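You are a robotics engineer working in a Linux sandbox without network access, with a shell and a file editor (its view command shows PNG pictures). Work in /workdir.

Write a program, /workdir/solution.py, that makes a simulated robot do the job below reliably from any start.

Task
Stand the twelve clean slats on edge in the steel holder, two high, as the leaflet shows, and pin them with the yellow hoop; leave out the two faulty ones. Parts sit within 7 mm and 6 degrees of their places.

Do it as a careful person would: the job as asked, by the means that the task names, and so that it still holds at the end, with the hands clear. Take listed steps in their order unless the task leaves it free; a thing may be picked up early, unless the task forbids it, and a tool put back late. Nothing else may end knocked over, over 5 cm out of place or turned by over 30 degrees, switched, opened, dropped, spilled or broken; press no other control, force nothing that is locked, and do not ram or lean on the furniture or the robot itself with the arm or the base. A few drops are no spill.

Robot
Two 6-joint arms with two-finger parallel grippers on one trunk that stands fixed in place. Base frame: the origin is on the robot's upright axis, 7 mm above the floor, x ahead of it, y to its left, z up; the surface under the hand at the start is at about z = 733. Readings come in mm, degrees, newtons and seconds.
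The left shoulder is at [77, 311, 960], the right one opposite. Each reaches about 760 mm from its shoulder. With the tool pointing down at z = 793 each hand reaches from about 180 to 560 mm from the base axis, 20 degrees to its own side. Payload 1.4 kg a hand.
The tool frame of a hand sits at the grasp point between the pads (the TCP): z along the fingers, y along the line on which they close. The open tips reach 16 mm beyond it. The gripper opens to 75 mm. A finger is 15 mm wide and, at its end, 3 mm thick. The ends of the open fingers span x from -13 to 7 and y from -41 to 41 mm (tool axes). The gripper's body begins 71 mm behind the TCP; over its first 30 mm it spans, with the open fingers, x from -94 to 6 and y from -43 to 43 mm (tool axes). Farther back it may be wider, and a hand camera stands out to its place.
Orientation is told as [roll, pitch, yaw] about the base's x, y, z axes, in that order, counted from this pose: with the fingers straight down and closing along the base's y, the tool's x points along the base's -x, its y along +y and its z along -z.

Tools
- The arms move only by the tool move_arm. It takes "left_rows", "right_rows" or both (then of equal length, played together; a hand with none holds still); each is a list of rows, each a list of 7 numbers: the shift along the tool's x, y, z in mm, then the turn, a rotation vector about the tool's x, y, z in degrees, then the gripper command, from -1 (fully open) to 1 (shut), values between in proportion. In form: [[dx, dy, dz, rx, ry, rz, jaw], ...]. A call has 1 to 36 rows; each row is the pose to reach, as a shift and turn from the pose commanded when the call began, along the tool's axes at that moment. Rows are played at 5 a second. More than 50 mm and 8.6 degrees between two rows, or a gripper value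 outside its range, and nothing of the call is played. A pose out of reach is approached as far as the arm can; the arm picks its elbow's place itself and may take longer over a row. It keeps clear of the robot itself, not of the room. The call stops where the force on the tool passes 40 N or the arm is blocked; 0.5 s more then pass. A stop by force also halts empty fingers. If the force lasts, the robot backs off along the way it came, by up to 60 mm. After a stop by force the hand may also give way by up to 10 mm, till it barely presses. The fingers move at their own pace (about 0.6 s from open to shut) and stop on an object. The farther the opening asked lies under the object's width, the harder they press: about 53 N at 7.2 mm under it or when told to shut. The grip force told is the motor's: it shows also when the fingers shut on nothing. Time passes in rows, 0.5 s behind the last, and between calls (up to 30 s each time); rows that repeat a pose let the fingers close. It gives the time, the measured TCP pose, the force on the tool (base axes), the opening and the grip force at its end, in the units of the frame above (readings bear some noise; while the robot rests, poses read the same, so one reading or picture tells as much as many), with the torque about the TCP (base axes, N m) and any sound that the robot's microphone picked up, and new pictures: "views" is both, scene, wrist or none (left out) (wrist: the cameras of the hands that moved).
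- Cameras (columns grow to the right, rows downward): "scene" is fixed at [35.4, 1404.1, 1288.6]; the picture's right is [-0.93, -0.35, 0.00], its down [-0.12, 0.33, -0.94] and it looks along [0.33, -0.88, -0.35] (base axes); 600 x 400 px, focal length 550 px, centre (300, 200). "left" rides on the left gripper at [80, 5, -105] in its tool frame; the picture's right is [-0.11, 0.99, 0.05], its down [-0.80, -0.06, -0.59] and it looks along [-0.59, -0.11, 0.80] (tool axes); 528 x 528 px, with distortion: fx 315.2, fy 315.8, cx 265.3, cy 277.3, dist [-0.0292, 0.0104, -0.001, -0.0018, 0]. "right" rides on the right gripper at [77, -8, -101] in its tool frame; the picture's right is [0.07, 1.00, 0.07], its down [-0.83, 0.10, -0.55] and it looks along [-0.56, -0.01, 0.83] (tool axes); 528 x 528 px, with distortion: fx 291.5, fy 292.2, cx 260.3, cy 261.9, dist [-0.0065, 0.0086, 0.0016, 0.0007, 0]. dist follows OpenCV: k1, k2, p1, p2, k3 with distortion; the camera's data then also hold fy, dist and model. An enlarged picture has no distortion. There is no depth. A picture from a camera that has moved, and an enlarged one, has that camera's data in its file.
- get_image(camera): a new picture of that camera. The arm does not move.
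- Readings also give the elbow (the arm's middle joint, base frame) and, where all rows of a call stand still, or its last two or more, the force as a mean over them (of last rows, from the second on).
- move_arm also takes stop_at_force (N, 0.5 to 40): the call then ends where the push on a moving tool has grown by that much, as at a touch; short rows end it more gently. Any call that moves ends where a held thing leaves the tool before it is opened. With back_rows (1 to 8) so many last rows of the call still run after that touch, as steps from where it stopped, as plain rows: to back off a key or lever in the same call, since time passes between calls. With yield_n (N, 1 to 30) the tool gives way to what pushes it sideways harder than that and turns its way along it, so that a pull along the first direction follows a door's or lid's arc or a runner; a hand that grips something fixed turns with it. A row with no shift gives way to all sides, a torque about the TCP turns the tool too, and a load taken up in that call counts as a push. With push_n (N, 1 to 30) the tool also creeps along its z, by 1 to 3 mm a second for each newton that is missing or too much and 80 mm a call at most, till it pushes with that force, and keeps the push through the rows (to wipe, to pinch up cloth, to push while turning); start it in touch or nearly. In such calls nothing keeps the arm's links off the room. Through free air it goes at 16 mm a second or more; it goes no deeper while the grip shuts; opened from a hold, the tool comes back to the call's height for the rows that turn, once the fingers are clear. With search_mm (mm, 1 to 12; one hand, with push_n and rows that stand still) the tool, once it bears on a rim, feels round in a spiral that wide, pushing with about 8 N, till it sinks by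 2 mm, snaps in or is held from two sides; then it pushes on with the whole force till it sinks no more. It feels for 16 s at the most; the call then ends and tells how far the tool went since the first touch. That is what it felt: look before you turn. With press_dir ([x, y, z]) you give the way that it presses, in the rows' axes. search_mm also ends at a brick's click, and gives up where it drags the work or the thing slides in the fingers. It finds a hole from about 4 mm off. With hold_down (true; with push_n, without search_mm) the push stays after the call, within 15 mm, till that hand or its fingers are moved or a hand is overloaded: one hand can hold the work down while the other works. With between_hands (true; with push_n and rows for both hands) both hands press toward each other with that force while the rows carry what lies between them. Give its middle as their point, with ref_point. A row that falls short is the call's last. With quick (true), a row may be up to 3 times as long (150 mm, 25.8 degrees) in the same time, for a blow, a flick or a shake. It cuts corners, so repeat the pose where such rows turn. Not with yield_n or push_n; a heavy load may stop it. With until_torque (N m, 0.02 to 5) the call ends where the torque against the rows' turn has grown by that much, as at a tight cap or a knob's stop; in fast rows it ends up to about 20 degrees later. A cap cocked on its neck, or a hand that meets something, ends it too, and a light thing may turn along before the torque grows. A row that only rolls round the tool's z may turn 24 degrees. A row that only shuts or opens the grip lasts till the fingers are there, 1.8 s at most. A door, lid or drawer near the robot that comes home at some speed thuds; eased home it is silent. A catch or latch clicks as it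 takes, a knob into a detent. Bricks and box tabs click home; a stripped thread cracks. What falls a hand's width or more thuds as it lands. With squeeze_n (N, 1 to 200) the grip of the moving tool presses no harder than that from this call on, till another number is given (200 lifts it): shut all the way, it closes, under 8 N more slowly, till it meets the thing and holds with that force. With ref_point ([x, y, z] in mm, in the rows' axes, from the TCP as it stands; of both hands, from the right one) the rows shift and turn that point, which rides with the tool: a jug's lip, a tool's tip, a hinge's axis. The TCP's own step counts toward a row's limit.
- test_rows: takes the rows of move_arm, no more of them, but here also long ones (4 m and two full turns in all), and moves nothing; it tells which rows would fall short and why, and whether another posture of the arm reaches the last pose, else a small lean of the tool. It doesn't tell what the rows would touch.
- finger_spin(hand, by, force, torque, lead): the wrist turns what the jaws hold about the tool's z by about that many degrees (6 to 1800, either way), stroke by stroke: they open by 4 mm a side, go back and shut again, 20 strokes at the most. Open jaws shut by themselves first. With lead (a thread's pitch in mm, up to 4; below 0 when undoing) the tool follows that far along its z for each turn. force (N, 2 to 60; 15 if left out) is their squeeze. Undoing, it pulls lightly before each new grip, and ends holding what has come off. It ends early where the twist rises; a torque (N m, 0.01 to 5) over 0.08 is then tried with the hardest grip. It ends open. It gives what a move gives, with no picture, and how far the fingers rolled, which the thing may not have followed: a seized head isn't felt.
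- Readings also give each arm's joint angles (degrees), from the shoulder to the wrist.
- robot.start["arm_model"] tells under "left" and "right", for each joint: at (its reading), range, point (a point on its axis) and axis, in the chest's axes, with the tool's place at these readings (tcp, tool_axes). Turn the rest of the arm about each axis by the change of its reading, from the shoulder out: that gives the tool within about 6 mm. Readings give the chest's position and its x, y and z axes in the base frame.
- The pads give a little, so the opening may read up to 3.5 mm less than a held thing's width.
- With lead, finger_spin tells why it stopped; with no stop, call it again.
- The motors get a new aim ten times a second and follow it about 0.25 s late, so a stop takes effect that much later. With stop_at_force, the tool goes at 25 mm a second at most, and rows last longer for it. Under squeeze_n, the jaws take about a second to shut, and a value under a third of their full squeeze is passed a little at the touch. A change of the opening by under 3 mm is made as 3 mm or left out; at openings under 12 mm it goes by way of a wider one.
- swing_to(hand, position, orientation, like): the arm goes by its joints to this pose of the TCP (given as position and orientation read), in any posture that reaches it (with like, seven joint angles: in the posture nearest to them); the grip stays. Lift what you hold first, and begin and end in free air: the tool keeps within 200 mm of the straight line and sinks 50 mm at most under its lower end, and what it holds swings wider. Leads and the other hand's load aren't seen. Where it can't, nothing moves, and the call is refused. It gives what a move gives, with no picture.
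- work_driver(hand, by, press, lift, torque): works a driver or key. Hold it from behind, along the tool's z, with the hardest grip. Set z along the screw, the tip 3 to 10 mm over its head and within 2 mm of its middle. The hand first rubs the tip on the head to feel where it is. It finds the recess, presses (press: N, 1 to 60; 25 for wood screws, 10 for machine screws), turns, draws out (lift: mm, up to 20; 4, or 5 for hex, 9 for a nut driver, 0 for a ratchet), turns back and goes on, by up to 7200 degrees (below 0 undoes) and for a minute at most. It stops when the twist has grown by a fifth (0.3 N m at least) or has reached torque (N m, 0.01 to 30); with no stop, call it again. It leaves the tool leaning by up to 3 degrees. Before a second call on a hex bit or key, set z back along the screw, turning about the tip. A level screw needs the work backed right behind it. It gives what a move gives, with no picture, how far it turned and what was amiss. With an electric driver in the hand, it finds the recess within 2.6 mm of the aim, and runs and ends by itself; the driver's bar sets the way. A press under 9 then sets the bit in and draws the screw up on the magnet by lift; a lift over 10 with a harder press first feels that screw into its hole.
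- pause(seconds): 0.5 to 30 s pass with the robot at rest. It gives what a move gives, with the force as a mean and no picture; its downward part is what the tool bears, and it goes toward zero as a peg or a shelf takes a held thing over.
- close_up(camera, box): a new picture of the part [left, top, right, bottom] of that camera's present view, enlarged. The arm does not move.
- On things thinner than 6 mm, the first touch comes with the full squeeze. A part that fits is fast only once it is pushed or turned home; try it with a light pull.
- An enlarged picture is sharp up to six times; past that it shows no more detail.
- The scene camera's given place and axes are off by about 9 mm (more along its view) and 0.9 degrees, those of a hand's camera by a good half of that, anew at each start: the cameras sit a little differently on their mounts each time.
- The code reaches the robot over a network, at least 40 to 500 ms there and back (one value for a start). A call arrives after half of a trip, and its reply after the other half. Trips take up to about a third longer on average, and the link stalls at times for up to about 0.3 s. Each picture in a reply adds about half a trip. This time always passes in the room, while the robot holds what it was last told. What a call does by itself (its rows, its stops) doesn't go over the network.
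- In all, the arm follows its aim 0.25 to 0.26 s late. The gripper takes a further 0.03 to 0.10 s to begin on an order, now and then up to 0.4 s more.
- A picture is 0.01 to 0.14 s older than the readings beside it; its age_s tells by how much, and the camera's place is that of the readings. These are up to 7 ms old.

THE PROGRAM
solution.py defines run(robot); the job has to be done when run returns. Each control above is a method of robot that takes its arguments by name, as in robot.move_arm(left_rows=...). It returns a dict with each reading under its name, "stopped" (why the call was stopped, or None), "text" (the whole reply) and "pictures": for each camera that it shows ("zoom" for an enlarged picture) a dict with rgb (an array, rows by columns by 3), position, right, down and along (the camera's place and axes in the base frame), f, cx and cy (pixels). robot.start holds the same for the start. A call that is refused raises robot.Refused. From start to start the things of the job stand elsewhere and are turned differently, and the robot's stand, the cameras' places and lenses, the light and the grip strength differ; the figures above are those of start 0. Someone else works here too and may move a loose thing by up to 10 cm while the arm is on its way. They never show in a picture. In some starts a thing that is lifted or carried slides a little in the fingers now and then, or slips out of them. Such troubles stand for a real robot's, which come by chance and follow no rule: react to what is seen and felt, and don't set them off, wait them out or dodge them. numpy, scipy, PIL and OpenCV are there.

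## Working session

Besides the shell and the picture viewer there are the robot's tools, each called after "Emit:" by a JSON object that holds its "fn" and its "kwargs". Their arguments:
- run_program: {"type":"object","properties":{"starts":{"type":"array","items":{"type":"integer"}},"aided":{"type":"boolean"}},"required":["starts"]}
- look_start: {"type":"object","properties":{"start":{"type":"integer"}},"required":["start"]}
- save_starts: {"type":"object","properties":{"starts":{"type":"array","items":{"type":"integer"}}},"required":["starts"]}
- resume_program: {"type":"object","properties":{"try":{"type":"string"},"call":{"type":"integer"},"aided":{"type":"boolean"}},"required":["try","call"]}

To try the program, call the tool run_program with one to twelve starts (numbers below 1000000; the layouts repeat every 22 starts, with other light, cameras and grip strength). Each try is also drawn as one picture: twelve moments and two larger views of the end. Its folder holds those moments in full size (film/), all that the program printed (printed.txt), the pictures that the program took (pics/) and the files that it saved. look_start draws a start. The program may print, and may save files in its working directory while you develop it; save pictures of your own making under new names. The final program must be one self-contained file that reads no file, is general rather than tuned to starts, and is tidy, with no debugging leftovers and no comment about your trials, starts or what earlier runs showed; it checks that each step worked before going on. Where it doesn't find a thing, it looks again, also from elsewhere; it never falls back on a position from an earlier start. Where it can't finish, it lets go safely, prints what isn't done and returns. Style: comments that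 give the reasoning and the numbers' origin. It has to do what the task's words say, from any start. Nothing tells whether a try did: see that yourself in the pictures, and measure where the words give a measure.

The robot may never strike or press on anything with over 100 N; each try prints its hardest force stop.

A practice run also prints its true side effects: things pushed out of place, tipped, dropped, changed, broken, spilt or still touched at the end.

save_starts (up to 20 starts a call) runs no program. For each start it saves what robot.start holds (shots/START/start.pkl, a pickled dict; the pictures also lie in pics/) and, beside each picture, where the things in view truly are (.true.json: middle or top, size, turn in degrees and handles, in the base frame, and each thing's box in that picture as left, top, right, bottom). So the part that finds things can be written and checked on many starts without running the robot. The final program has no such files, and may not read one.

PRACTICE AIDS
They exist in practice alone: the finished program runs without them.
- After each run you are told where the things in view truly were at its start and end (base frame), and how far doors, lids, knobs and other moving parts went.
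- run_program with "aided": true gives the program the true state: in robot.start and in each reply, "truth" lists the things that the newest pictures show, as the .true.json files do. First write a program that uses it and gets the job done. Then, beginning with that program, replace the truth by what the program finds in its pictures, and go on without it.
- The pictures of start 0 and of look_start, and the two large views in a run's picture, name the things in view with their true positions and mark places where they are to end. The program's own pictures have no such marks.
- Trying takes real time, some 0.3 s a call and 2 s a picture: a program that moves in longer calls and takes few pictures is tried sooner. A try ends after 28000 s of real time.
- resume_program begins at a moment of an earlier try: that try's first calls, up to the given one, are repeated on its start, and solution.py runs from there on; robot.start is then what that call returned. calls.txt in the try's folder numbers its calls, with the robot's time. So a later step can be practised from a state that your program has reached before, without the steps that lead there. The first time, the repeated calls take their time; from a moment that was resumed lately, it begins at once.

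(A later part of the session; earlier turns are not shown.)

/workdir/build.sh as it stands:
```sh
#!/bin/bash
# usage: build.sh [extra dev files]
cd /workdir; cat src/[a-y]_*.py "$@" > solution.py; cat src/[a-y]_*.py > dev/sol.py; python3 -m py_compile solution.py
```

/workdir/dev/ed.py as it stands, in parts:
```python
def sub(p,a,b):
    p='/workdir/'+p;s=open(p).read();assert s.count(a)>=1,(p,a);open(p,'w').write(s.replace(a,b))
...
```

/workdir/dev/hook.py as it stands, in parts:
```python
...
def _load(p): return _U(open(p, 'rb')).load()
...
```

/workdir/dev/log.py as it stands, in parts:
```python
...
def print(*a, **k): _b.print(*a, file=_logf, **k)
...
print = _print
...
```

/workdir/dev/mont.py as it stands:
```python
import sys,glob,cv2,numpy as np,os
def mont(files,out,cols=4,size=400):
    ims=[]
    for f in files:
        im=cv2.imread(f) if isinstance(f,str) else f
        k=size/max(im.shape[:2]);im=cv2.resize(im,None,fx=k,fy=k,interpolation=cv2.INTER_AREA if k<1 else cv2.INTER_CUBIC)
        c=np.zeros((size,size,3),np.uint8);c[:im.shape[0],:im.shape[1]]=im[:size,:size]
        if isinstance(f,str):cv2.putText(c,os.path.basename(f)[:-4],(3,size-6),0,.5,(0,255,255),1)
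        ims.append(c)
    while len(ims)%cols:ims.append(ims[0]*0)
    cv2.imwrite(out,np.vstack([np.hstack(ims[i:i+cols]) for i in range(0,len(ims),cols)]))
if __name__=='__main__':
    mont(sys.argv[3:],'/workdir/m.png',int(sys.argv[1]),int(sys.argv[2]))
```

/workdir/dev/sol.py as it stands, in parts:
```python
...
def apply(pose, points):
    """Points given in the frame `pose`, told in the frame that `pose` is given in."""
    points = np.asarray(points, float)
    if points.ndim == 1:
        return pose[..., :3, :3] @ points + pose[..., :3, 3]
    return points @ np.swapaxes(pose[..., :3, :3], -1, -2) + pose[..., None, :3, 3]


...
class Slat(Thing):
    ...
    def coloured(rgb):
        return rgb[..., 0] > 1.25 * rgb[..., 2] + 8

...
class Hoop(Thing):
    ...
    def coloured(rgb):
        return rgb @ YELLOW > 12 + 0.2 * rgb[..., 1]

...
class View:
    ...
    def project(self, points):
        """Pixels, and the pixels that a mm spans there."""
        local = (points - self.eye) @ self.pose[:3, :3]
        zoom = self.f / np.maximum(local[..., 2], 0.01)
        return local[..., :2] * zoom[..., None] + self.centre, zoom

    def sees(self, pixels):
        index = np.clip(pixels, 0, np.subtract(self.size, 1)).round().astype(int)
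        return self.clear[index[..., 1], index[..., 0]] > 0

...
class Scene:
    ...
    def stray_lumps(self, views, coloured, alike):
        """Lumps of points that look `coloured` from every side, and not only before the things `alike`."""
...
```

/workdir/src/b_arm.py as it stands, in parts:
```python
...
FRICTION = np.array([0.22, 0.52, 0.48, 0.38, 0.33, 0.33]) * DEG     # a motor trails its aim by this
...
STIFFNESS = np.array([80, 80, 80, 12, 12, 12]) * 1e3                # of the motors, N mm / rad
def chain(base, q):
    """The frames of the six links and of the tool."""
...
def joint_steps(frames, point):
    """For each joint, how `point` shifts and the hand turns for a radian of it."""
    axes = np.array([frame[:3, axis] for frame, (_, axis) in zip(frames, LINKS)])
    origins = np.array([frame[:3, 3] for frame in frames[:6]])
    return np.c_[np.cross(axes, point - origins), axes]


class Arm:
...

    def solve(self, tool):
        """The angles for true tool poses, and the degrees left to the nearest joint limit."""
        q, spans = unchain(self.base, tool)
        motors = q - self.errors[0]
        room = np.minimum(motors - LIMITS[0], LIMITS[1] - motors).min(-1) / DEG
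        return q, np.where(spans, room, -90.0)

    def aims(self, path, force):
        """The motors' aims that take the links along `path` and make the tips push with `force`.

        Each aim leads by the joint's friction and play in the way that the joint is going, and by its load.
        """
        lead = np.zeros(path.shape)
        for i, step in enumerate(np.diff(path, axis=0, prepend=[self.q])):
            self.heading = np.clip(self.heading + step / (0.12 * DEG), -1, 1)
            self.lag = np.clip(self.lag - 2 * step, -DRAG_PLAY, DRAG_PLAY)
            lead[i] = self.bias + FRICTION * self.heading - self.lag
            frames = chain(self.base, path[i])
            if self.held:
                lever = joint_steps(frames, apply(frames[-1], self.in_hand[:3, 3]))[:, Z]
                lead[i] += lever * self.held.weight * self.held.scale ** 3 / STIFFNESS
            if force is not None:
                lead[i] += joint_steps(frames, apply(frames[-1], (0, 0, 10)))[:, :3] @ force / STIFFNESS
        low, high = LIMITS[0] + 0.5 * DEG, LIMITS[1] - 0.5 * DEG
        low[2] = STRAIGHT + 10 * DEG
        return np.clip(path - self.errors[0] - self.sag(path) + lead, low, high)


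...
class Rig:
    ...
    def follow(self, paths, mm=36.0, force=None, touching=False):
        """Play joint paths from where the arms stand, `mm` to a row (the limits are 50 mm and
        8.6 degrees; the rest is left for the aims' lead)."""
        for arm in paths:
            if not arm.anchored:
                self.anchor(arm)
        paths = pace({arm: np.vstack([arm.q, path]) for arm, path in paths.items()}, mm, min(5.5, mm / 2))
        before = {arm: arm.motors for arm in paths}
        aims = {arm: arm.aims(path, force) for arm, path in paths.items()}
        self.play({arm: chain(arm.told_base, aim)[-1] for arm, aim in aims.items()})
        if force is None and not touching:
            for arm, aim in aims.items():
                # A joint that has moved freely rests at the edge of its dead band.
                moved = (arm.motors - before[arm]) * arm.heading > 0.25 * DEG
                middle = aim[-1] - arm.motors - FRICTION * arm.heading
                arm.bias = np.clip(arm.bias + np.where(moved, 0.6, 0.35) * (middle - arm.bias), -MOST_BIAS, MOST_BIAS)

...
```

Emit:
{"fn": "run_program", "kwargs": {"starts": [66,67,68,69,70,71,72,73,74,75,76,84]}}

```text
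start 66: the program ran to its end; ended at 1917 s after 1062 calls; force stops 0; side effects: none; picture: runs/022_start66/film.png
truly, at the start (base frame, mm): clean slat middle [461.0, 176.0, 742.0], turned -7.0 degrees; clean slat middle [492.0, 266.0, 742.0], turned 3.0 degrees; clean slat middle [518.0, 409.0, 742.0], turned -7.0 degrees; clean slat middle [572.0, 521.0, 742.0], turned 2.0 degrees; clean slat middle [533.0, 618.0, 742.0], turned 1.0 degrees; clean slat middle [414.0, -125.0, 742.0], turned -5.0 degrees; clean slat middle [357.0, -212.0, 742.0], turned 7.0 degrees; clean slat middle [356.0, -304.0, 742.0], turned -3.0 degrees; clean slat middle [390.0, -490.0, 742.0], turned -24.0 degrees; clean slat middle [319.0, -574.0, 742.0], turned -15.0 degrees; clean slat middle [697.0, 283.0, 742.0], turned -93.0 degrees; clean slat middle [631.0, -150.0, 742.0], turned 79.0 degrees; yellow keeper hoop middle [444.0, 128.0, 816.0], turned -99.0 degrees; blue-grey slat middle [474.0, 351.0, 742.0], turned -8.0 degrees; knot-ridden slat middle [382.0, -380.0, 742.0], turned -9.0 degrees
truly, at the end (base frame, mm): clean slat middle [420.0, -43.0, 784.0], turned -9.0 degrees; clean slat middle [426.0, -7.0, 827.0], turned -9.0 degrees; clean slat middle [423.0, -25.0, 827.0], turned -9.0 degrees; clean slat middle [434.0, 47.0, 784.0], turned -9.0 degrees; clean slat middle [431.0, 29.0, 827.0], turned -9.0 degrees; clean slat middle [428.0, 11.0, 827.0], turned -9.0 degrees; clean slat middle [420.0, -43.0, 827.0], turned -9.0 degrees; clean slat middle [434.0, 47.0, 827.0], turned 171.0 degrees; yellow keeper hoop middle [434.0, 637.0, 740.0], turned -62.0 degrees; knot-ridden slat middle [382.0, -380.0, 742.0], turned -9.0 degrees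; blue-grey slat middle [475.0, 353.0, 742.0], turned -8.0 degrees
Mishap: the hoop's legs don't go into the holes pin>insert_hoop
Mishap: the hoop isn't where it was pin>check_hoop
Mishap: the hoop isn't where it was pin>check_hoop
Mishap: the hoop isn't where it was pin>check_hoop
Mishap: the hoop isn't where it was pin>check_hoop
Not done: the hoop doesn't pin them 
real 1328 cpu 117

start 67: the program ran to its end; ended at 1225 s after 731 calls; force stops 0; side effects: none; picture: runs/022_start67/film.png
truly, at the start (base frame, mm): clean slat middle [450.0, 266.0, 745.0], turned 6.0 degrees; clean slat middle [386.0, 355.0, 745.0], turned 6.0 degrees; clean slat middle [379.0, 503.0, 745.0], turned 2.0 degrees; clean slat middle [414.0, 595.0, 745.0], turned 12.0 degrees; clean slat middle [449.0, 711.0, 745.0], turned 174.0 degrees; clean slat middle [481.0, -85.0, 745.0], turned 3.0 degrees; clean slat middle [448.0, -157.0, 745.0], turned 7.0 degrees; clean slat middle [501.0, -244.0, 745.0], turned 5.0 degrees; clean slat middle [478.0, -387.0, 745.0], turned 5.0 degrees; clean slat middle [464.0, -500.0, 745.0], turned 3.0 degrees; clean slat middle [683.0, 524.0, 745.0], turned -70.0 degrees; clean slat middle [696.0, -185.0, 745.0], turned -92.0 degrees; yellow keeper hoop middle [444.0, 200.0, 822.0], turned -86.0 degrees; blue-grey slat middle [425.0, 424.0, 745.0], turned 5.0 degrees; knot-ridden slat middle [491.0, -310.0, 745.0], turned 3.0 degrees
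truly, at the end (base frame, mm): clean slat middle [455.0, 25.0, 789.0], turned 4.0 degrees; clean slat middle [453.0, 63.0, 834.0], turned 4.0 degrees; clean slat middle [454.0, 44.0, 834.0], turned -176.0 degrees; clean slat middle [449.0, 121.0, 789.0], turned 4.0 degrees; clean slat middle [449.0, 121.0, 834.0], turned 4.0 degrees; clean slat middle [450.0, 102.0, 834.0], turned 4.0 degrees; clean slat middle [455.0, 25.0, 834.0], turned -176.0 degrees; clean slat middle [452.0, 82.0, 834.0], turned 4.0 degrees; yellow keeper hoop middle [397.0, 641.0, 743.0], turned -66.0 degrees; blue-grey slat middle [423.0, 423.0, 745.0], turned 4.0 degrees; knot-ridden slat middle [493.0, -309.0, 745.0], turned 3.0 degrees
Mishap: the hoop's legs don't go into the holes pin>insert_hoop
Mishap: there is no bare bench within reach recover>clear_hands>put_down
Mishap: there is no bare bench within reach recover>clear_hands>put_down
Mishap: there is no bare bench within reach recover>clear_hands>put_down
Mishap: there is no bare bench within reach recover>clear_hands>put_down
Not done: the hoop doesn't pin them 
real 914 cpu 57

start 68: the program ran to its end; ended at 1960 s after 1043 calls; force stops 0; side effects: none; picture: runs/022_start68/film.png
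truly, at the start (base frame, mm): clean slat middle [386.0, 219.0, 740.0], turned 14.0 degrees; clean slat middle [351.0, 313.0, 740.0], turned 14.0 degrees; clean slat middle [315.0, 472.0, 740.0], turned 5.0 degrees; clean slat middle [430.0, 569.0, 740.0], turned 8.0 degrees; clean slat middle [249.0, 665.0, 740.0], turned 2.0 degrees; clean slat middle [468.0, -98.0, 740.0], turned 10.0 degrees; clean slat middle [470.0, -175.0, 740.0], turned 6.0 degrees; clean slat middle [490.0, -263.0, 740.0], turned 15.0 degrees; clean slat middle [504.0, -419.0, 740.0], turned 7.0 degrees; clean slat middle [745.0, -455.0, 740.0], turned -156.0 degrees; clean slat middle [615.0, 193.0, 740.0], turned 95.0 degrees; clean slat middle [711.0, -160.0, 740.0], turned -81.0 degrees; yellow keeper hoop middle [383.0, 162.0, 819.0], turned -77.0 degrees; blue-grey slat middle [330.0, 381.0, 740.0], turned 14.0 degrees; knot-ridden slat middle [509.0, -334.0, 740.0], turned 12.0 degrees
truly, at the end (base frame, mm): clean slat middle [422.0, -10.0, 784.0], turned 13.0 degrees; clean slat middle [416.0, 9.0, 784.0], turned 13.0 degrees; clean slat middle [413.0, 29.0, 831.0], turned 13.0 degrees; clean slat middle [417.0, 10.0, 831.0], turned 13.0 degrees; clean slat middle [421.0, -10.0, 831.0], turned 13.0 degrees; clean slat middle [400.0, 86.0, 784.0], turned 13.0 degrees; clean slat middle [404.0, 67.0, 784.0], turned 13.0 degrees; clean slat middle [408.0, 48.0, 784.0], turned 13.0 degrees; clean slat middle [400.0, 86.0, 831.0], turned 13.0 degrees; clean slat middle [404.0, 67.0, 831.0], turned -167.0 degrees; clean slat middle [412.0, 28.0, 784.0], turned 13.0 degrees; clean slat middle [408.0, 48.0, 831.0], turned -167.0 degrees; yellow keeper hoop middle [273.0, 553.0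, 737.0], turned -54.0 degrees; blue-grey slat middle [330.0, 381.0, 740.0], turned 14.0 degrees; knot-ridden slat middle [505.0, -335.0, 740.0], turned 12.0 degrees
Mishap: the hoop's legs don't go into the holes pin>insert_hoop
Mishap: the hoop isn't where it was pin>check_hoop
Mishap: the hoop isn't where it was pin>check_hoop
Mishap: the hoop isn't where it was pin>check_hoop
Mishap: the hoop isn't where it was pin>check_hoop
Not done: the hoop doesn't pin them 
real 1406 cpu 114

start 69: the program ran to its end; ended at 2418 s after 1117 calls; force stops 0; side effects: row knotty was pushed out of place; picture: runs/022_start69/film.png
truly, at the start (base frame, mm): clean slat middle [482.0, 185.0, 752.0], turned 0.0 degrees; clean slat middle [474.0, 264.0, 752.0], turned -1.0 degrees; clean slat middle [514.0, 415.0, 752.0], turned 5.0 degrees; clean slat middle [501.0, 492.0, 752.0], turned 0.0 degrees; clean slat middle [494.0, 612.0, 752.0], turned 162.0 degrees; clean slat middle [500.0, -164.0, 752.0], turned -5.0 degrees; clean slat middle [502.0, -240.0, 752.0], turned -2.0 degrees; clean slat middle [490.0, -330.0, 752.0], turned 1.0 degrees; clean slat middle [560.0, -489.0, 752.0], turned -1.0 degrees; clean slat middle [470.0, -613.0, 752.0], turned -177.0 degrees; clean slat middle [725.0, 334.0, 752.0], turned -91.0 degrees; clean slat middle [706.0, -87.0, 752.0], turned 96.0 degrees; yellow keeper hoop middle [496.0, 116.0, 830.0], turned -89.0 degrees; blue-grey slat middle [489.0, 340.0, 752.0], turned 2.0 degrees; knot-ridden slat middle [516.0, -405.0, 752.0], turned 4.0 degrees
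truly, at the end (base frame, mm): clean slat middle [498.0, -21.0, 796.0], turned 1.0 degrees; clean slat middle [498.0, -41.0, 796.0], turned 1.0 degrees; clean slat middle [498.0, -60.0, 796.0], turned 1.0 degrees; clean slat middle [497.0, -21.0, 841.0], turned 1.0 degrees; clean slat middle [498.0, -40.0, 841.0], turned 1.0 degrees; clean slat middle [497.0, 37.0, 796.0], turned 1.0 degrees; clean slat middle [497.0, 17.0, 796.0], turned 1.0 degrees; clean slat middle [497.0, -2.0, 796.0], turned 1.0 degrees; clean slat middle [497.0, 37.0, 841.0], turned 1.0 degrees; clean slat middle [497.0, 18.0, 841.0], turned -179.0 degrees; clean slat middle [497.0, -60.0, 841.0], turned 1.0 degrees; clean slat middle [497.0, -2.0, 841.0], turned -179.0 degrees; yellow keeper hoop middle [506.0, -299.0, 749.0], turned 152.0 degrees; blue-grey slat middle [488.0, 340.0, 752.0], turned 2.0 degrees; knot-ridden slat middle [522.0, -409.0, 762.0], turned 5.0 degrees
Mishap: the hoop's legs don't go into the holes pin>insert_hoop
Mishap: the hoop isn't where it was pin>check_hoop
Mishap: the hoop isn't where it was pin>check_hoop
Mishap: the hoop isn't where it was pin>check_hoop
Mishap: the hoop isn't where it was pin>check_hoop
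Not done: the hoop doesn't pin them 
real 1601 cpu 159

start 70: the program ran to its end; ended at 2346 s after 1162 calls; force stops 0; side effects: row knotty was pushed out of place; picture: runs/022_start70/film.png
truly, at the start (base frame, mm): clean slat middle [498.0, 214.0, 754.0], turned -2.0 degrees; clean slat middle [478.0, 289.0, 754.0], turned 1.0 degrees; clean slat middle [486.0, 437.0, 754.0], turned 0.0 degrees; clean slat middle [508.0, 535.0, 754.0], turned 9.0 degrees; clean slat middle [531.0, 643.0, 754.0], turned -175.0 degrees; clean slat middle [485.0, -161.0, 754.0], turned 3.0 degrees; clean slat middle [485.0, -227.0, 754.0], turned 2.0 degrees; clean slat middle [507.0, -294.0, 754.0], turned 4.0 degrees; clean slat middle [467.0, -455.0, 754.0], turned -8.0 degrees; clean slat middle [509.0, -572.0, 754.0], turned 14.0 degrees; clean slat middle [743.0, 358.0, 754.0], turned -90.0 degrees; clean slat middle [706.0, -233.0, 754.0], turned -85.0 degrees; yellow keeper hoop middle [485.0, 138.0, 832.0], turned -90.0 degrees; knot-ridden slat middle [497.0, -373.0, 754.0], turned -1.0 degrees; blue-grey slat middle [482.0, 363.0, 754.0], turned 1.0 degrees
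truly, at the end (base frame, mm): clean slat middle [484.0, 1.0, 798.0], turned 0.0 degrees; clean slat middle [484.0, -18.0, 798.0], turned 0.0 degrees; clean slat middle [484.0, -38.0, 798.0], turned 0.0 degrees; clean slat middle [484.0, 2.0, 844.0], turned 0.0 degrees; clean slat middle [484.0, -18.0, 844.0], turned 180.0 degrees; clean slat middle [484.0, 60.0, 798.0], turned 0.0 degrees; clean slat middle [484.0, 41.0, 798.0], turned 0.0 degrees; clean slat middle [484.0, 21.0, 798.0], turned 0.0 degrees; clean slat middle [485.0, 60.0, 844.0], turned 0.0 degrees; clean slat middle [485.0, 41.0, 844.0], turned 0.0 degrees; clean slat middle [484.0, -37.0, 844.0], turned 0.0 degrees; clean slat middle [485.0, 21.0, 844.0], turned 0.0 degrees; yellow keeper hoop middle [531.0, -277.0, 751.0], turned 150.0 degrees; knot-ridden slat middle [499.0, -373.0, 764.0], turned -2.0 degrees; blue-grey slat middle [483.0, 363.0, 754.0], turned 0.0 degrees
Mishap: the hoop's legs don't go into the holes pin>insert_hoop
Mishap: the hoop isn't where it was pin>check_hoop
Mishap: the hoop isn't where it was pin>check_hoop
Mishap: the hoop isn't where it was pin>check_hoop
Mishap: the hoop isn't where it was pin>check_hoop
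Not done: the hoop doesn't pin them 
real 1616 cpu 195

start 71: the program ran to its end; ended at 2543 s after 1194 calls; force stops 1, the hardest at 40 N; side effects: row knotty was pushed out of place; picture: runs/022_start71/film.png
truly, at the start (base frame, mm): clean slat middle [453.0, 290.0, 749.0], turned 1.0 degrees; clean slat middle [456.0, 370.0, 749.0], turned 3.0 degrees; clean slat middle [454.0, 517.0, 749.0], turned -2.0 degrees; clean slat middle [458.0, 632.0, 749.0], turned -2.0 degrees; clean slat middle [433.0, 733.0, 749.0], turned -175.0 degrees; clean slat middle [444.0, -45.0, 749.0], turned -1.0 degrees; clean slat middle [442.0, -124.0, 749.0], turned -2.0 degrees; clean slat middle [456.0, -206.0, 749.0], turned -8.0 degrees; clean slat middle [447.0, -382.0, 749.0], turned 0.0 degrees; clean slat middle [505.0, -470.0, 749.0], turned 11.0 degrees; clean slat middle [674.0, 375.0, 749.0], turned -83.0 degrees; clean slat middle [705.0, -200.0, 749.0], turned -87.0 degrees; yellow keeper hoop middle [462.0, 211.0, 830.0], turned -88.0 degrees; knot-ridden slat middle [500.0, -300.0, 749.0], turned -2.0 degrees; blue-grey slat middle [452.0, 436.0, 749.0], turned 2.0 degrees
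truly, at the end (base frame, mm): clean slat middle [464.0, 73.0, 794.0], turned 2.0 degrees; clean slat middle [465.0, 53.0, 794.0], turned 2.0 degrees; clean slat middle [466.0, 33.0, 794.0], turned 2.0 degrees; clean slat middle [465.0, 74.0, 842.0], turned 2.0 degrees; clean slat middle [465.0, 54.0, 842.0], turned -178.0 degrees; clean slat middle [463.0, 114.0, 794.0], turned 2.0 degrees; clean slat middle [462.0, 134.0, 794.0], turned 2.0 degrees; clean slat middle [464.0, 93.0, 794.0], turned 2.0 degrees; clean slat middle [461.0, 134.0, 842.0], turned 2.0 degrees; clean slat middle [461.0, 114.0, 842.0], turned 2.0 degrees; clean slat middle [466.0, 34.0, 842.0], turned -178.0 degrees; clean slat middle [464.0, 94.0, 842.0], turned 2.0 degrees; yellow keeper hoop middle [555.0, -212.0, 746.0], turned 168.0 degrees; blue-grey slat middle [455.0, 437.0, 749.0], turned 2.0 degrees; knot-ridden slat middle [503.0, -303.0, 760.0], turned -2.0 degrees
Mishap: a move ended early: stopped in row 1 (right hand): the force on the tool passed its limit at 40 N (the readings are from after the stop); the commanded pose is now the measured one add_slat>choose>bring_nearer>rake>line>follow>play
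Mishap: the hoop's legs don't go into the holes pin>insert_hoop
Mishap: the hoop isn't where it was pin>check_hoop
Mishap: the hoop isn't where it was pin>check_hoop
Mishap: the hoop isn't where it was pin>check_hoop
Mishap: the hoop isn't where it was pin>check_hoop
Not done: the hoop doesn't pin them 
real 1744 cpu 212

start 72: the program ran to its end; ended at 2427 s after 1179 calls; force stops 0; side effects: none; picture: runs/022_start72/film.png
truly, at the start (base frame, mm): clean slat middle [434.0, 364.0, 746.0], turned 8.0 degrees; clean slat middle [398.0, 449.0, 746.0], turned 13.0 degrees; clean slat middle [391.0, 608.0, 746.0], turned 17.0 degrees; clean slat middle [387.0, 694.0, 746.0], turned 18.0 degrees; clean slat middle [369.0, 762.0, 746.0], turned 16.0 degrees; clean slat middle [466.0, 26.0, 746.0], turned 14.0 degrees; clean slat middle [477.0, -59.0, 746.0], turned 9.0 degrees; clean slat middle [471.0, -133.0, 746.0], turned 5.0 degrees; clean slat middle [540.0, -285.0, 746.0], turned 13.0 degrees; clean slat middle [699.0, -371.0, 746.0], turned 11.0 degrees; clean slat middle [648.0, 576.0, 746.0], turned -78.0 degrees; clean slat middle [765.0, -118.0, 746.0], turned -62.0 degrees; yellow keeper hoop middle [455.0, 306.0, 823.0], turned -82.0 degrees; blue-grey slat middle [420.0, 528.0, 746.0], turned 9.0 degrees; knot-ridden slat middle [539.0, -199.0, 746.0], turned 7.0 degrees
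truly, at the end (base frame, mm): clean slat middle [477.0, 152.0, 789.0], turned 8.0 degrees; clean slat middle [473.0, 171.0, 789.0], turned 8.0 degrees; clean slat middle [477.0, 132.0, 789.0], turned 8.0 degrees; clean slat middle [474.0, 171.0, 835.0], turned 8.0 degrees; clean slat middle [476.0, 152.0, 835.0], turned 8.0 degrees; clean slat middle [466.0, 228.0, 789.0], turned 8.0 degrees; clean slat middle [468.0, 209.0, 789.0], turned 8.0 degrees; clean slat middle [471.0, 190.0, 789.0], turned 8.0 degrees; clean slat middle [466.0, 228.0, 835.0], turned 8.0 degrees; clean slat middle [468.0, 209.0, 835.0], turned 8.0 degrees; clean slat middle [479.0, 133.0, 835.0], turned 8.0 degrees; clean slat middle [471.0, 190.0, 835.0], turned 8.0 degrees; yellow keeper hoop middle [563.0, -84.0, 743.0], turned 109.0 degrees; blue-grey slat middle [422.0, 527.0, 746.0], turned 8.0 degrees; knot-ridden slat middle [541.0, -201.0, 752.0], turned 10.0 degrees
Mishap: the hoop's legs don't go into the holes pin>insert_hoop
Mishap: the hoop isn't where it was pin>check_hoop
Mishap: the hoop isn't where it was pin>check_hoop
Mishap: the hoop isn't where it was pin>check_hoop
Mishap: the hoop isn't where it was pin>check_hoop
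Not done: the hoop doesn't pin them 
real 1699 cpu 210

start 73: the program ran to its end; ended at 2146 s after 1050 calls; force stops 0; side effects: none; picture: runs/022_start73/film.png
truly, at the start (base frame, mm): clean slat middle [452.0, 99.0, 750.0], turned 3.0 degrees; clean slat middle [479.0, 198.0, 750.0], turned 2.0 degrees; clean slat middle [463.0, 343.0, 750.0], turned 3.0 degrees; clean slat middle [506.0, 435.0, 750.0], turned -8.0 degrees; clean slat middle [517.0, 517.0, 750.0], turned -178.0 degrees; clean slat middle [450.0, -221.0, 750.0], turned 3.0 degrees; clean slat middle [451.0, -318.0, 750.0], turned -10.0 degrees; clean slat middle [442.0, -400.0, 750.0], turned -4.0 degrees; clean slat middle [548.0, -704.0, 750.0], turned -21.0 degrees; clean slat middle [499.0, -546.0, 750.0], turned 178.0 degrees; clean slat middle [672.0, 89.0, 750.0], turned -90.0 degrees; clean slat middle [681.0, -380.0, 750.0], turned -95.0 degrees; yellow keeper hoop middle [467.0, 45.0, 821.0], turned -93.0 degrees; knot-ridden slat middle [448.0, -469.0, 750.0], turned -3.0 degrees; blue-grey slat middle [475.0, 274.0, 750.0], turned 5.0 degrees
truly, at the end (base frame, mm): clean slat middle [462.0, -92.0, 790.0], turned -3.0 degrees; clean slat middle [461.0, -110.0, 790.0], turned -3.0 degrees; clean slat middle [460.0, -128.0, 790.0], turned -3.0 degrees; clean slat middle [462.0, -92.0, 832.0], turned -3.0 degrees; clean slat middle [461.0, -109.0, 832.0], turned 177.0 degrees; clean slat middle [464.0, -39.0, 790.0], turned -3.0 degrees; clean slat middle [464.0, -56.0, 790.0], turned -3.0 degrees; clean slat middle [461.0, -74.0, 790.0], turned -3.0 degrees; clean slat middle [464.0, -56.0, 832.0], turned -3.0 degrees; clean slat middle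 [465.0, -39.0, 832.0], turned 177.0 degrees; clean slat middle [460.0, -127.0, 832.0], turned -3.0 degrees; clean slat middle [463.0, -74.0, 832.0], turned 177.0 degrees; yellow keeper hoop middle [388.0, 457.0, 747.0], turned -71.0 degrees; knot-ridden slat middle [448.0, -469.0, 750.0], turned -3.0 degrees; blue-grey slat middle [475.0, 274.0, 750.0], turned 5.0 degrees
Mishap: the hoop's legs don't go into the holes pin>insert_hoop
Mishap: the hoop isn't where it was pin>check_hoop
Mishap: the hoop isn't where it was pin>check_hoop
Mishap: the hoop isn't where it was pin>check_hoop
Mishap: the hoop isn't where it was pin>check_hoop
Not done: the hoop doesn't pin them 
real 1422 cpu 113

start 74: the program ran to its end; ended at 2096 s after 1078 calls; force stops 0; side effects: none; picture: runs/022_start74/film.png
truly, at the start (base frame, mm): clean slat middle [434.0, 267.0, 758.0], turned 8.0 degrees; clean slat middle [458.0, 342.0, 758.0], turned 8.0 degrees; clean slat middle [424.0, 503.0, 758.0], turned 6.0 degrees; clean slat middle [396.0, 596.0, 758.0], turned 8.0 degrees; clean slat middle [558.0, 752.0, 758.0], turned -171.0 degrees; clean slat middle [516.0, -65.0, 758.0], turned 15.0 degrees; clean slat middle [522.0, -154.0, 758.0], turned 8.0 degrees; clean slat middle [489.0, -228.0, 758.0], turned 8.0 degrees; clean slat middle [495.0, -398.0, 758.0], turned 3.0 degrees; clean slat middle [704.0, -461.0, 758.0], turned 20.0 degrees; clean slat middle [718.0, 501.0, 758.0], turned 84.0 degrees; clean slat middle [738.0, -209.0, 758.0], turned -80.0 degrees; yellow keeper hoop middle [457.0, 200.0, 838.0], turned -84.0 degrees; knot-ridden slat middle [528.0, -307.0, 758.0], turned 6.0 degrees; blue-grey slat middle [429.0, 418.0,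 758.0], turned 10.0 degrees
truly, at the end (base frame, mm): clean slat middle [472.0, 64.0, 803.0], turned 7.0 degrees; clean slat middle [474.0, 44.0, 803.0], turned 7.0 degrees; clean slat middle [476.0, 24.0, 803.0], turned 7.0 degrees; clean slat middle [472.0, 64.0, 850.0], turned 6.0 degrees; clean slat middle [473.0, 45.0, 850.0], turned -174.0 degrees; clean slat middle [465.0, 123.0, 803.0], turned 6.0 degrees; clean slat middle [467.0, 104.0, 803.0], turned 6.0 degrees; clean slat middle [469.0, 84.0, 803.0], turned 6.0 degrees; clean slat middle [464.0, 123.0, 850.0], turned 6.0 degrees; clean slat middle [467.0, 104.0, 850.0], turned 6.0 degrees; clean slat middle [476.0, 25.0, 850.0], turned -174.0 degrees; clean slat middle [469.0, 84.0, 850.0], turned -174.0 degrees; yellow keeper hoop middle [522.0, -181.0, 756.0], turned -180.0 degrees; blue-grey slat middle [426.0, 418.0, 758.0], turned 10.0 degrees; knot-ridden slat middle [531.0, -304.0, 758.0], turned 5.0 degrees
Mishap: the hoop's legs don't go into the holes pin>insert_hoop
Mishap: the hoop isn't where it was pin>check_hoop
Mishap: the hoop isn't where it was pin>check_hoop
Mishap: the hoop isn't where it was pin>check_hoop
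Mishap: the hoop isn't where it was pin>check_hoop
Not done: the hoop doesn't pin them 
real 1501 cpu 155

start 75: the program ran to its end; ended at 1851 s after 1062 calls; force stops 0; side effects: none; picture: runs/022_start75/film.png
truly, at the start (base frame, mm): clean slat middle [431.0, 240.0, 751.0], turned 5.0 degrees; clean slat middle [391.0, 326.0, 751.0], turned 15.0 degrees; clean slat middle [416.0, 484.0, 751.0], turned 12.0 degrees; clean slat middle [338.0, 566.0, 751.0], turned 4.0 degrees; clean slat middle [433.0, 685.0, 751.0], turned 16.0 degrees; clean slat middle [465.0, -77.0, 751.0], turned 3.0 degrees; clean slat middle [441.0, -161.0, 751.0], turned 12.0 degrees; clean slat middle [531.0, -239.0, 751.0], turned 5.0 degrees; clean slat middle [501.0, -439.0, 751.0], turned -8.0 degrees; clean slat middle [627.0, -526.0, 751.0], turned -175.0 degrees; clean slat middle [630.0, 396.0, 751.0], turned -86.0 degrees; clean slat middle [715.0, -198.0, 751.0], turned -68.0 degrees; yellow keeper hoop middle [432.0, 191.0, 823.0], turned -81.0 degrees; blue-grey slat middle [399.0, 414.0, 751.0], turned 11.0 degrees; knot-ridden slat middle [518.0, -314.0, 751.0], turned 3.0 degrees
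truly, at the end (base frame, mm): clean slat middle [457.0, 39.0, 792.0], turned 9.0 degrees; clean slat middle [454.0, 57.0, 792.0], turned 9.0 degrees; clean slat middle [462.0, 9.0, 779.0], turned 9.0 degrees; clean slat middle [454.0, 57.0, 834.0], turned 9.0 degrees; clean slat middle [464.0, -39.0, 766.0], turned 9.0 degrees; clean slat middle [445.0, 109.0, 791.0], turned 9.0 degrees; clean slat middle [449.0, 92.0, 792.0], turned 9.0 degrees; clean slat middle [451.0, 74.0, 791.0], turned 9.0 degrees; clean slat middle [446.0, 110.0, 834.0], turned 9.0 degrees; clean slat middle [449.0, 92.0, 834.0], turned -171.0 degrees; clean slat middle [465.0, -71.0, 751.0], turned 19.0 degrees; clean slat middle [451.0, 74.0, 834.0], turned 9.0 degrees; yellow keeper hoop middle [676.0, -141.0, 749.0], turned -180.0 degrees; blue-grey slat middle [399.0, 414.0, 751.0], turned 11.0 degrees; knot-ridden slat middle [518.0, -314.0, 751.0], turned 3.0 degrees
Mishap: the hoop's legs don't go into the holes pin>insert_hoop
Mishap: a move ended early: stopped in row 4 (left hand): the held thing left the tool; the commanded pose is now the measured one pin>take_hoop>line>follow>play
Mishap: the left fingers shut to 0.0 mm pin>take_hoop>shut_on
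Mishap: slat 11 doesn't stand in its place recover>true_up
Mishap: the left fingers shut to 0.0 mm pin>take_hoop>shut_on
Not done: only 10 of the 12 slats stand in the holder; the hoop doesn't pin them 
real 1288 cpu 119

start 76: the program ran to its end; ended at 1907 s after 1050 calls; force stops 0; side effects: none; picture: runs/022_start76/film.png
truly, at the start (base frame, mm): clean slat middle [416.0, 148.0, 740.0], turned 1.0 degrees; clean slat middle [463.0, 250.0, 740.0], turned -2.0 degrees; clean slat middle [410.0, 392.0, 740.0], turned 5.0 degrees; clean slat middle [435.0, 480.0, 740.0], turned 6.0 degrees; clean slat middle [464.0, 602.0, 740.0], turned 162.0 degrees; clean slat middle [440.0, -174.0, 740.0], turned 0.0 degrees; clean slat middle [374.0, -258.0, 740.0], turned -3.0 degrees; clean slat middle [368.0, -331.0, 740.0], turned -4.0 degrees; clean slat middle [374.0, -492.0, 740.0], turned 0.0 degrees; clean slat middle [426.0, -613.0, 740.0], turned -178.0 degrees; clean slat middle [697.0, 458.0, 740.0], turned 63.0 degrees; clean slat middle [645.0, -233.0, 740.0], turned -87.0 degrees; yellow keeper hoop middle [429.0, 90.0, 816.0], turned -92.0 degrees; blue-grey slat middle [434.0, 315.0, 740.0], turned -2.0 degrees; knot-ridden slat middle [420.0, -420.0, 740.0], turned 3.0 degrees
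truly, at the end (base frame, mm): clean slat middle [424.0, -46.0, 783.0], turned -2.0 degrees; clean slat middle [423.0, -65.0, 783.0], turned -2.0 degrees; clean slat middle [422.0, -84.0, 783.0], turned -2.0 degrees; clean slat middle [424.0, -46.0, 828.0], turned -2.0 degrees; clean slat middle [423.0, -65.0, 828.0], turned 178.0 degrees; clean slat middle [425.0, 11.0, 783.0], turned -2.0 degrees; clean slat middle [425.0, -8.0, 783.0], turned -2.0 degrees; clean slat middle [425.0, -27.0, 783.0], turned -2.0 degrees; clean slat middle [426.0, 11.0, 828.0], turned -2.0 degrees; clean slat middle [425.0, -8.0, 828.0], turned 178.0 degrees; clean slat middle [422.0, -84.0, 828.0], turned -2.0 degrees; clean slat middle [425.0, -27.0, 828.0], turned -2.0 degrees; yellow keeper hoop middle [363.0, 530.0, 738.0], turned -49.0 degrees; knot-ridden slat middle [420.0, -420.0, 740.0], turned 3.0 degrees; blue-grey slat middle [434.0, 315.0, 740.0], turned -2.0 degrees
Mishap: the hoop's legs don't go into the holes pin>insert_hoop
Mishap: the hoop isn't where it was pin>check_hoop
Mishap: the hoop isn't where it was pin>check_hoop
Mishap: the hoop isn't where it was pin>check_hoop
Mishap: the hoop isn't where it was pin>check_hoop
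Not done: the hoop doesn't pin them 
real 1324 cpu 97

start 84: the program ran to its end; ended at 1366 s after 789 calls; force stops 0; side effects: row knotty was pushed out of place; row stained was pushed out of place; picture: runs/022_start84/film.png
truly, at the start (base frame, mm): clean slat middle [526.0, 198.0, 754.0], turned -6.0 degrees; clean slat middle [551.0, 267.0, 754.0], turned -4.0 degrees; clean slat middle [533.0, 436.0, 754.0], turned -13.0 degrees; clean slat middle [555.0, 511.0, 754.0], turned -10.0 degrees; clean slat middle [585.0, 622.0, 754.0], turned -5.0 degrees; clean slat middle [464.0, -162.0, 754.0], turned 179.0 degrees; clean slat middle [493.0, -240.0, 754.0], turned 3.0 degrees; clean slat middle [466.0, -313.0, 754.0], turned -1.0 degrees; clean slat middle [440.0, -456.0, 754.0], turned -1.0 degrees; clean slat middle [426.0, -578.0, 754.0], turned 5.0 degrees; clean slat middle [758.0, 329.0, 754.0], turned -83.0 degrees; clean slat middle [715.0, -315.0, 754.0], turned -103.0 degrees; yellow keeper hoop middle [507.0, 126.0, 831.0], turned -94.0 degrees; knot-ridden slat middle [486.0, -385.0, 754.0], turned -5.0 degrees; blue-grey slat middle [518.0, 351.0, 754.0], turned -3.0 degrees
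truly, at the end (base frame, mm): clean slat middle [497.0, -10.0, 797.0], turned -4.0 degrees; clean slat middle [495.0, -48.0, 797.0], turned -4.0 degrees; clean slat middle [498.0, -10.0, 842.0], turned -4.0 degrees; clean slat middle [497.0, -29.0, 842.0], turned -4.0 degrees; clean slat middle [501.0, 47.0, 797.0], turned 176.0 degrees; clean slat middle [502.0, 47.0, 842.0], turned -4.0 degrees; clean slat middle [500.0, 28.0, 842.0], turned -4.0 degrees; clean slat middle [495.0, -48.0, 842.0], turned -4.0 degrees; clean slat middle [499.0, 9.0, 842.0], turned 176.0 degrees; yellow keeper hoop middle [546.0, -166.0, 754.0], turned 96.0 degrees; blue-grey slat middle [459.0, 210.0, 754.0], turned -4.0 degrees; knot-ridden slat middle [430.0, -507.0, 754.0], turned -5.0 degrees
Mishap: the hoop's legs don't go into the holes pin>insert_hoop
Mishap: there is no bare bench within reach recover>clear_hands>put_down
Mishap: there is no bare bench within reach recover>clear_hands>put_down
Mishap: there is no bare bench within reach recover>clear_hands>put_down
Mishap: there is no bare bench within reach recover>clear_hands>put_down
Mishap: a finger came down on something put_back>shift_slat>pick
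Mishap: there is no bare bench within reach recover>clear_hands>put_down
Mishap: there is no bare bench within reach recover>clear_hands>put_down
Mishap: there is no bare bench within reach recover>clear_hands>put_down
Mishap: there is no bare bench within reach recover>clear_hands>put_down
Not done: the hoop doesn't pin them; a faulty slat isn't back in its place; a hand found nowhere to lay down what it holds 
real 985 cpu 57
```

```bash
cd /workdir; for s in 66 73; do echo == $s; grep -nE "hoop|lower|Mishap|RECOVER|fallen|put down" runs/022_start$s/log.txt | head -50 | cut -c1-220; done
```

```text
== 66
1:  67   117 survey k 0.959 z 731.5 n 14 flaws [0.0, 0.15, 0.46] holder [427.9 -60.  731.5] hoop [453.1 128.4 884.5]
102: 455   855   hoop left True [ 1.   0.1  1.   0.2 -0.   0.2] [(84, 88), (88, 88)] ends [  2.  190.6 -23.4] tilt [ 0.2 -0.  -0.9]
103: 472   887   hoop right True [ 0.3  1.  -2.  -0.  -0.5  0.1] [(86, 86), (111, 113)] ends [  9.7 -10.1  19.1] tilt [-1.3 -1.9  0.1]
104: 485   909   lower 0 0 False [ 14.8 -14.8   7.1]
105: 497   925   hoop right True [ 0.4 -0.6  1.1  0.  -0.2 -0.1] [(110, 113), (78, 83)] ends [ 13.1 -13.6  31.5] tilt [-2.1 -2.5  0. ]
106: 510   947   lower 0 0 False [ 15.4 -16.1   2.2]
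107: 522   963   hoop right True [-0.1  0.5 -0.9  0.2 -0.   0.3] [(66, 83), (112, 113)] ends [  9.8 -11.4  23.7] tilt [-1.4 -1.7  0.2]
108: 535   986   lower -2 0 False [ 14.6 -15.5   7.7]
109: 547  1002   hoop right True [ 0.5 -0.7  0.4 -0.  -0.2  0.1] [(112, 114), (87, 87)] ends [ 14.3 -13.9  31.4] tilt [-2.  -2.7  0.1]
110: 560  1024   lower 0 2 False [ 15.1 -12.8   2.6]
111: 572  1041   hoop right True [-0.8  0.4 -0.8  0.1 -0.   0.1] [(66, 85), (111, 113)] ends [ 10.6 -10.6  24.1] tilt [-1.5 -1.8  0.2]
112: 585  1064   lower 2 0 False [ 16.1 -14.1   3.6]
113: 597  1080   hoop right True [ 0.3  0.4 -0.  -0.  -0.1 -0. ] [(110, 113), (72, 84)] ends [ 10.7 -10.1  24.3] tilt [-1.5 -1.7  0.2]
114: 610  1103   lower 0 -2 False [ 15.6 -16.5   5.9]
115: 622  1119   hoop right True [-0.1 -0.4  0.   0.1 -0.   0. ] [(81, 83), (110, 113)] ends [  8.3 -12.4  25.3] tilt [-1.6 -1.5 -0.1]
116: 635  1142   lower -3 2 False [  9.7 -11.8   2.9]
117: 647  1158   hoop right True [-0.7 -0.7  0.1  0.2  0.1  0. ] [(111, 113), (81, 86)] ends [ 10.6 -10.9  26. ] tilt [-1.4 -1.8  0.1]
118: 660  1182   lower 3 2 False [ 21.6 -12.7   8.2]
119: 672  1198   hoop right True [ 1.  -0.2  0.5 -0.1 -0.   0.1] [(85, 85), (112, 114)] ends [ 14.5 -14.1  31.2] tilt [-2.1 -2.5  0.1]
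120: 685  1220   lower 3 -2 False [ 15.7 -15.2   0.7]
121: 697  1236   hoop right True [-0.8  0.7 -0.5  0.1 -0.5 -0.1] [(111, 113), (58, 85)] ends [ 9.  -8.8 23.1] tilt [-1.2 -2.1  0. ]
122: 710  1259   lower -3 -2 False [  9.6 -17.5   6.7]
123:Mishap: the hoop's legs don't go into the holes
124:  @ pin>insert_hoop
125: 711  1260 RECOVER
126: 713  1268 put down left
132:           fallen 1 Hoop None
136: 798  1430 recovered 12 astray 0 odd [] hoop None
138:Mishap: the hoop isn't where it was
139:  @ pin>check_hoop
140: 798  1430 RECOVER
146:           fallen 2 Hoop None
150: 882  1584 recovered 12 astray 0 odd [] hoop None
152:Mishap: the hoop isn't where it was
153:  @ pin>check_hoop
154: 882  1584 RECOVER
160:           fallen 3 Hoop None
164: 966  1742 recovered 12 astray 0 odd [] hoop None
166:Mishap: the hoop isn't where it was
167:  @ pin>check_hoop
168: 966  1742 RECOVER
174:           fallen 4 Hoop None
176:1044  1884 recovered 12 astray 0 odd [] hoop None
178:Mishap: the hoop isn't where it was
179:  @ pin>check_hoop
184:Not done: the hoop doesn't pin them
== 73
1:  67   140 survey k 0.933 z 739.3 n 14 flaws [0.0, 0.16, 0.46] holder [ 463.9 -145.4  739.3] hoop [470.6  44.  888.2]
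101: 442   939   hoop left True [-0.1  0.6  1.2 -0.4  0.  -0. ] [(86, 88), (76, 76)] ends [ -1.3 189.1 -22.5] tilt [-0.4  0.  -0.1]
102: 459   978   hoop right True [ 1.4 -0.8  1.9  6.8 -5.7 -0.1] [(62, 114), (72, 111)] ends [23.7  3.9 32.1] tilt [ 4.8 -7.4  0.1]
103: 469   992   hoop right True [ 0.4 -0.1 -6.1 -6.7  5.8  0.8] [(106, 114), (67, 102)] ends [ -2.4 -32.2  31.6] tilt [-9.3  3.2  0.4]
104: 479  1005   hoop right True [-1.  -0.3  0.4  0.5 -0.9 -0.5] [(95, 101), (77, 113)] ends [  9.9 -10.2  24.9] tilt [-1.3 -2.3 -0.3]
105: 492  1035   lower 0 0 False [ 13.3 -15.6  13.9]
106: 503  1048   hoop right True [ 2.1  0.2 -1.8 -0.4  1.1  0.4] [(89, 114), (78, 102)] ends [ 10.9 -16.2  31.9] tilt [-3.  -1.2  0.4]
107: 516  1078   lower 0 0 False [ 14.  -16.4  13.3]
108: 527  1091   hoop right True [-0.7 -0.   0.6  0.2 -0.2  0. ] [(81, 103), (92, 113)] ends [  9.1 -15.3  32.9] tilt [-2.2 -2.3 -0.1]
109: 540  1121   lower -2 0 False [ 11.3 -17.4  15.8]
110: 551  1134   hoop right True [ 1.2  0.8 -0.5  0.  -0.2  0.1] [(86, 112), (78, 100)] ends [ 11.4 -13.7  31.4] tilt [-2.1 -2.4  0.1]
111: 564  1165   lower 0 2 False [ 11.4 -14.7  13.3]
112: 575  1178   hoop right True [-0.6 -0.4 -0.1 -0.1  0.4 -0. ] [(77, 101), (88, 113)] ends [  7.7 -14.5  30. ] tilt [-2.2 -1.7 -0.2]
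113: 588  1208   lower 2 0 False [ 13.2 -15.4   6.7]
114: 599  1221   hoop right True [-0.4 -0.6  0.5  0.1 -0.5 -0.2] [(80, 113), (91, 103)] ends [ 10.7 -12.7  29.9] tilt [-1.9 -2.3 -0. ]
115: 612  1250   lower 0 -2 False [ 10.7 -16.1   4.7]
116: 623  1263   hoop right True [-0.1 -0.2  0.4  0.1 -0.   0.2] [(87, 102), (85, 113)] ends [  9.5 -13.6  29.9] tilt [-2.1 -1.9  0.1]
117: 636  1292   lower -3 2 False [  6.4 -11.8   2. ]
118: 647  1304   hoop right True [-0.4  0.1  0.4  0.1 -0.3 -0.1] [(83, 113), (94, 100)] ends [  9.6 -11.5  27.4] tilt [-1.7 -1.9 -0. ]
119: 660  1334   lower 3 2 False [ 13.7 -14.1  10.8]
120: 671  1347   hoop right True [-0.4  0.  -0.3 -0.1  0.4  0.2] [(79, 101), (95, 114)] ends [  9.3 -13.2  31.5] tilt [-2.4 -1.7  0.4]
121: 684  1376   lower 3 -2 False [ 12.8 -15.3   3.4]
122: 695  1389   hoop right True [ 3.6 -0.2  0.8  2.1 -5.6  0.6] [(36, 111), (95, 104)] ends [27.8 -7.4 30.4] tilt [ 0.  -7.4  0.8]
123: 705  1402   hoop right True [-3.   0.3 -0.4 -2.2  4.5  1.4] [(76, 102), (99, 114)] ends [ -3.8 -20.6  37.4] tilt [-4.9  2.   1.1]
124: 715  1417   hoop right True [-2.7 -2.1  2.5  0.5 -0.7 -0.3] [(112, 114), (101, 102)] ends [ 13.2 -17.   39.4] tilt [-2.3 -3.5 -0.3]
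125: 728  1446   lower -3 -2 False [  6.8 -15.8   6.8]
126:Mishap: the hoop's legs don't go into the holes
127:  @ pin>insert_hoop
128: 729  1447 RECOVER
129: 731  1453 put down left
135:           fallen 1 Hoop None
137: 810  1627 recovered 12 astray 0 odd [] hoop None
139:Mishap: the hoop isn't where it was
140:  @ pin>check_hoop
141: 810  1627 RECOVER
147:           fallen 2 Hoop None
149: 888  1792 recovered 12 astray 0 odd [] hoop None
151:Mishap: the hoop isn't where it was
152:  @ pin>check_hoop
153: 888  1792 RECOVER
159:           fallen 3 Hoop None
161: 966  1957 recovered 12 astray 0 odd [] hoop None
163:Mishap: the hoop isn't where it was
164:  @ pin>check_hoop
165: 966  1957 RECOVER
171:           fallen 4 Hoop None
173:1044  2134 recovered 12 astray 0 odd [] hoop None
175:Mishap: the hoop isn't where it was
176:  @ pin>check_hoop
177:Not done: the hoop doesn't pin them
```

```bash
cd /workdir; cat dev/ed.py dev/off.py; python3 - <<'E'
import sys; sys.path.insert(0,'dev')
from ed import *
help(sub)
E
ls runs/022_start66 | grep -v '^ov' | tr '\n' ' '; du -sh runs; df -h /workdir | tail -1
```

```text
def sub(p,a,b):
    p='/workdir/'+p;s=open(p).read();assert s.count(a)>=1,(p,a);open(p,'w').write(s.replace(a,b))
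def between(p,a,b,new):
    p='/workdir/'+p;s=open(p).read();i=s.index(a);j=s.index(b,i+1) if b else len(s);open(p,'w').write(s[:i]+new+s[j:])
import sys,json,glob,re,pickle,time;sys.path.insert(0,'/workdir/dev')
exec(open('/workdir/dev/sol.py').read()+open('/workdir/dev/hook.py').read())
from mont import mont
def state(run,n=None):
    d=f'/workdir/runs/{run}';ns=sorted(int(re.findall(r'state_(\d+)',f)[0]) for f in glob.glob(d+'/state_*'))
    return load_state(Job,None,f'{d}/state_{max(x for x in ns if n is None or x<=n)}.pkl')[0]
def pics(run): return sorted(glob.glob(f'/workdir/runs/{run}/pics/*.png'),key=lambda f:int(re.findall(r'pics/(\d+)',f)[0]))
def fview(m,f,opening=75,arm=None):
    j=json.load(open(f[:-4]+'.json'));j['rgb']=cv2.imread(f)[...,::-1]
    arm=arm or (m.left if 'left' in f else m.right);arm.opening=opening
    if 'zoom' not in f: arm.told_tool=camera_pose(j)@inv(arm.told_mount);arm.motors=unchain(arm.told_base,arm.told_tool)[0];arm.lag=arm.lag*0
    return View(arm,j)
def truth(f): return json.load(open(f[:-4]+'.true.json'))['things']
def frame(sc,s):
    "scene -> truth"
    from lay import layout
    H,k,T=layout(s);A=np.array([x.middle for x in sc.loose]);B=np.array([min(T,key=lambda t:norm(t['centre']-a))['centre'] for a in A])
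    a,b=A-A.mean(0),B-B.mean(0);th=np.arctan2((a[:,0]*b[:,1]-a[:,1]*b[:,0]).sum(),(a*b).sum())
    return shift(*B.mean(0))@turn(Z,th)@shift(*-A.mean(0))
Help on function sub in module ed:

sub(p, a, b)

calls.txt fallen_1.pkl fallen_2.pkl fallen_3.pkl fallen_4.pkl film film.png log.txt pics printed.txt solution.py state_1044.pkl state_121.pkl state_149.pkl state_177.pkl state_207.pkl state_243.pkl state_268.pkl state_295.pkl state_324.pkl state_357.pkl state_393.pkl state_449.pkl state_67.pkl state_798.pkl state_882.pkl state_92.pkl state_966.pkl 5.6G	runs
/dev/vda        252G  7.0G   75G   9% /
```

```bash
cd /workdir; export OMP_NUM_THREADS=1 OPENBLAS_NUM_THREADS=1; python3 - <<'E'
import sys; sys.path.insert(0,'dev')
from ed import *
sub('src/b_arm.py','''            frames = chain(self.base, path[i])
            if self.held:
                lever = joint_steps(frames, apply(frames[-1], self.in_hand[:3, 3]))[:, Z]
                lead[i] += lever * self.held.weight * self.held.scale ** 3 / STIFFNESS
            if force is not None:
''','''            lead[i] += self.droop(path[i])
            if force is not None:
                frames = chain(self.base, path[i])
''')
sub('src/b_arm.py','''            lead[i] = self.bias + FRICTION * self.heading - self.lag
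            lead[i] += self.droop(path[i])
''','''            lead[i] = self.bias + FRICTION * self.heading - self.lag + self.droop(path[i])
''')
sub('src/b_arm.py','''    def solve(self, tool):''','''    def droop(self, q):
        """How far the motors give way under what the hand holds."""
        if not self.held:
            return np.zeros(6)
        frames = chain(self.base, q)
        lever = joint_steps(frames, apply(frames[-1], self.in_hand[:3, 3]))[:, Z]
        return lever * self.held.weight * self.held.scale ** 3 / STIFFNESS

    def solve(self, tool):''')
sub('src/b_arm.py','''                middle = aim[-1] - arm.motors - FRICTION * arm.heading
''','''                middle = aim[-1] - arm.motors - FRICTION * arm.heading - arm.droop(arm.q)
''')
E
./build.sh dev/hook.py dev/log.py
cat > dev/g1.py <<'E'
from off import *
run=sys.argv[1]
s,kind,views=_load(f'/workdir/runs/{run}/fallen_1.pkl')
for v in views: v.rgb=v.rgb.astype(np.float32)
t=time.time()
L=s.stray_lumps(views,kind.coloured,[])
print(time.time()-t,[(len(l),l.mean(0),np.ptp(l,axis=0)) for l in L], len(views))
p=np.array([float(a) for a in sys.argv[2:5]])
fs=[]
for i,v in enumerate(views):
    px=v.project(p)[0]
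    if v.sees(px):
        im=np.ascontiguousarray(v.rgb[...,::-1]).astype(np.uint8)
        m=kind.coloured(v.rgb); im2=im.copy(); im2[m]=(255,0,255)
        cv2.imwrite(f'/tmp/g{i}.png',im);cv2.imwrite(f'/tmp/h{i}.png',im2); fs+= [f'/tmp/g{i}.png',f'/tmp/h{i}.png']
print(len(fs)//2)
import subprocess; subprocess.run(['python3','/workdir/dev/mont.py','4','400']+fs[:12])
E
cd dev; python3 g1.py 022_start66 434 637 740
```

```text
Traceback (most recent call last):
  File "/workdir/dev/g1.py", line 3, in <module>
    s,kind,views=_load(f'/workdir/runs/{run}/fallen_1.pkl')
                 ^^^^^
NameError: name '_load' is not defined. Did you mean: 'float'?
```

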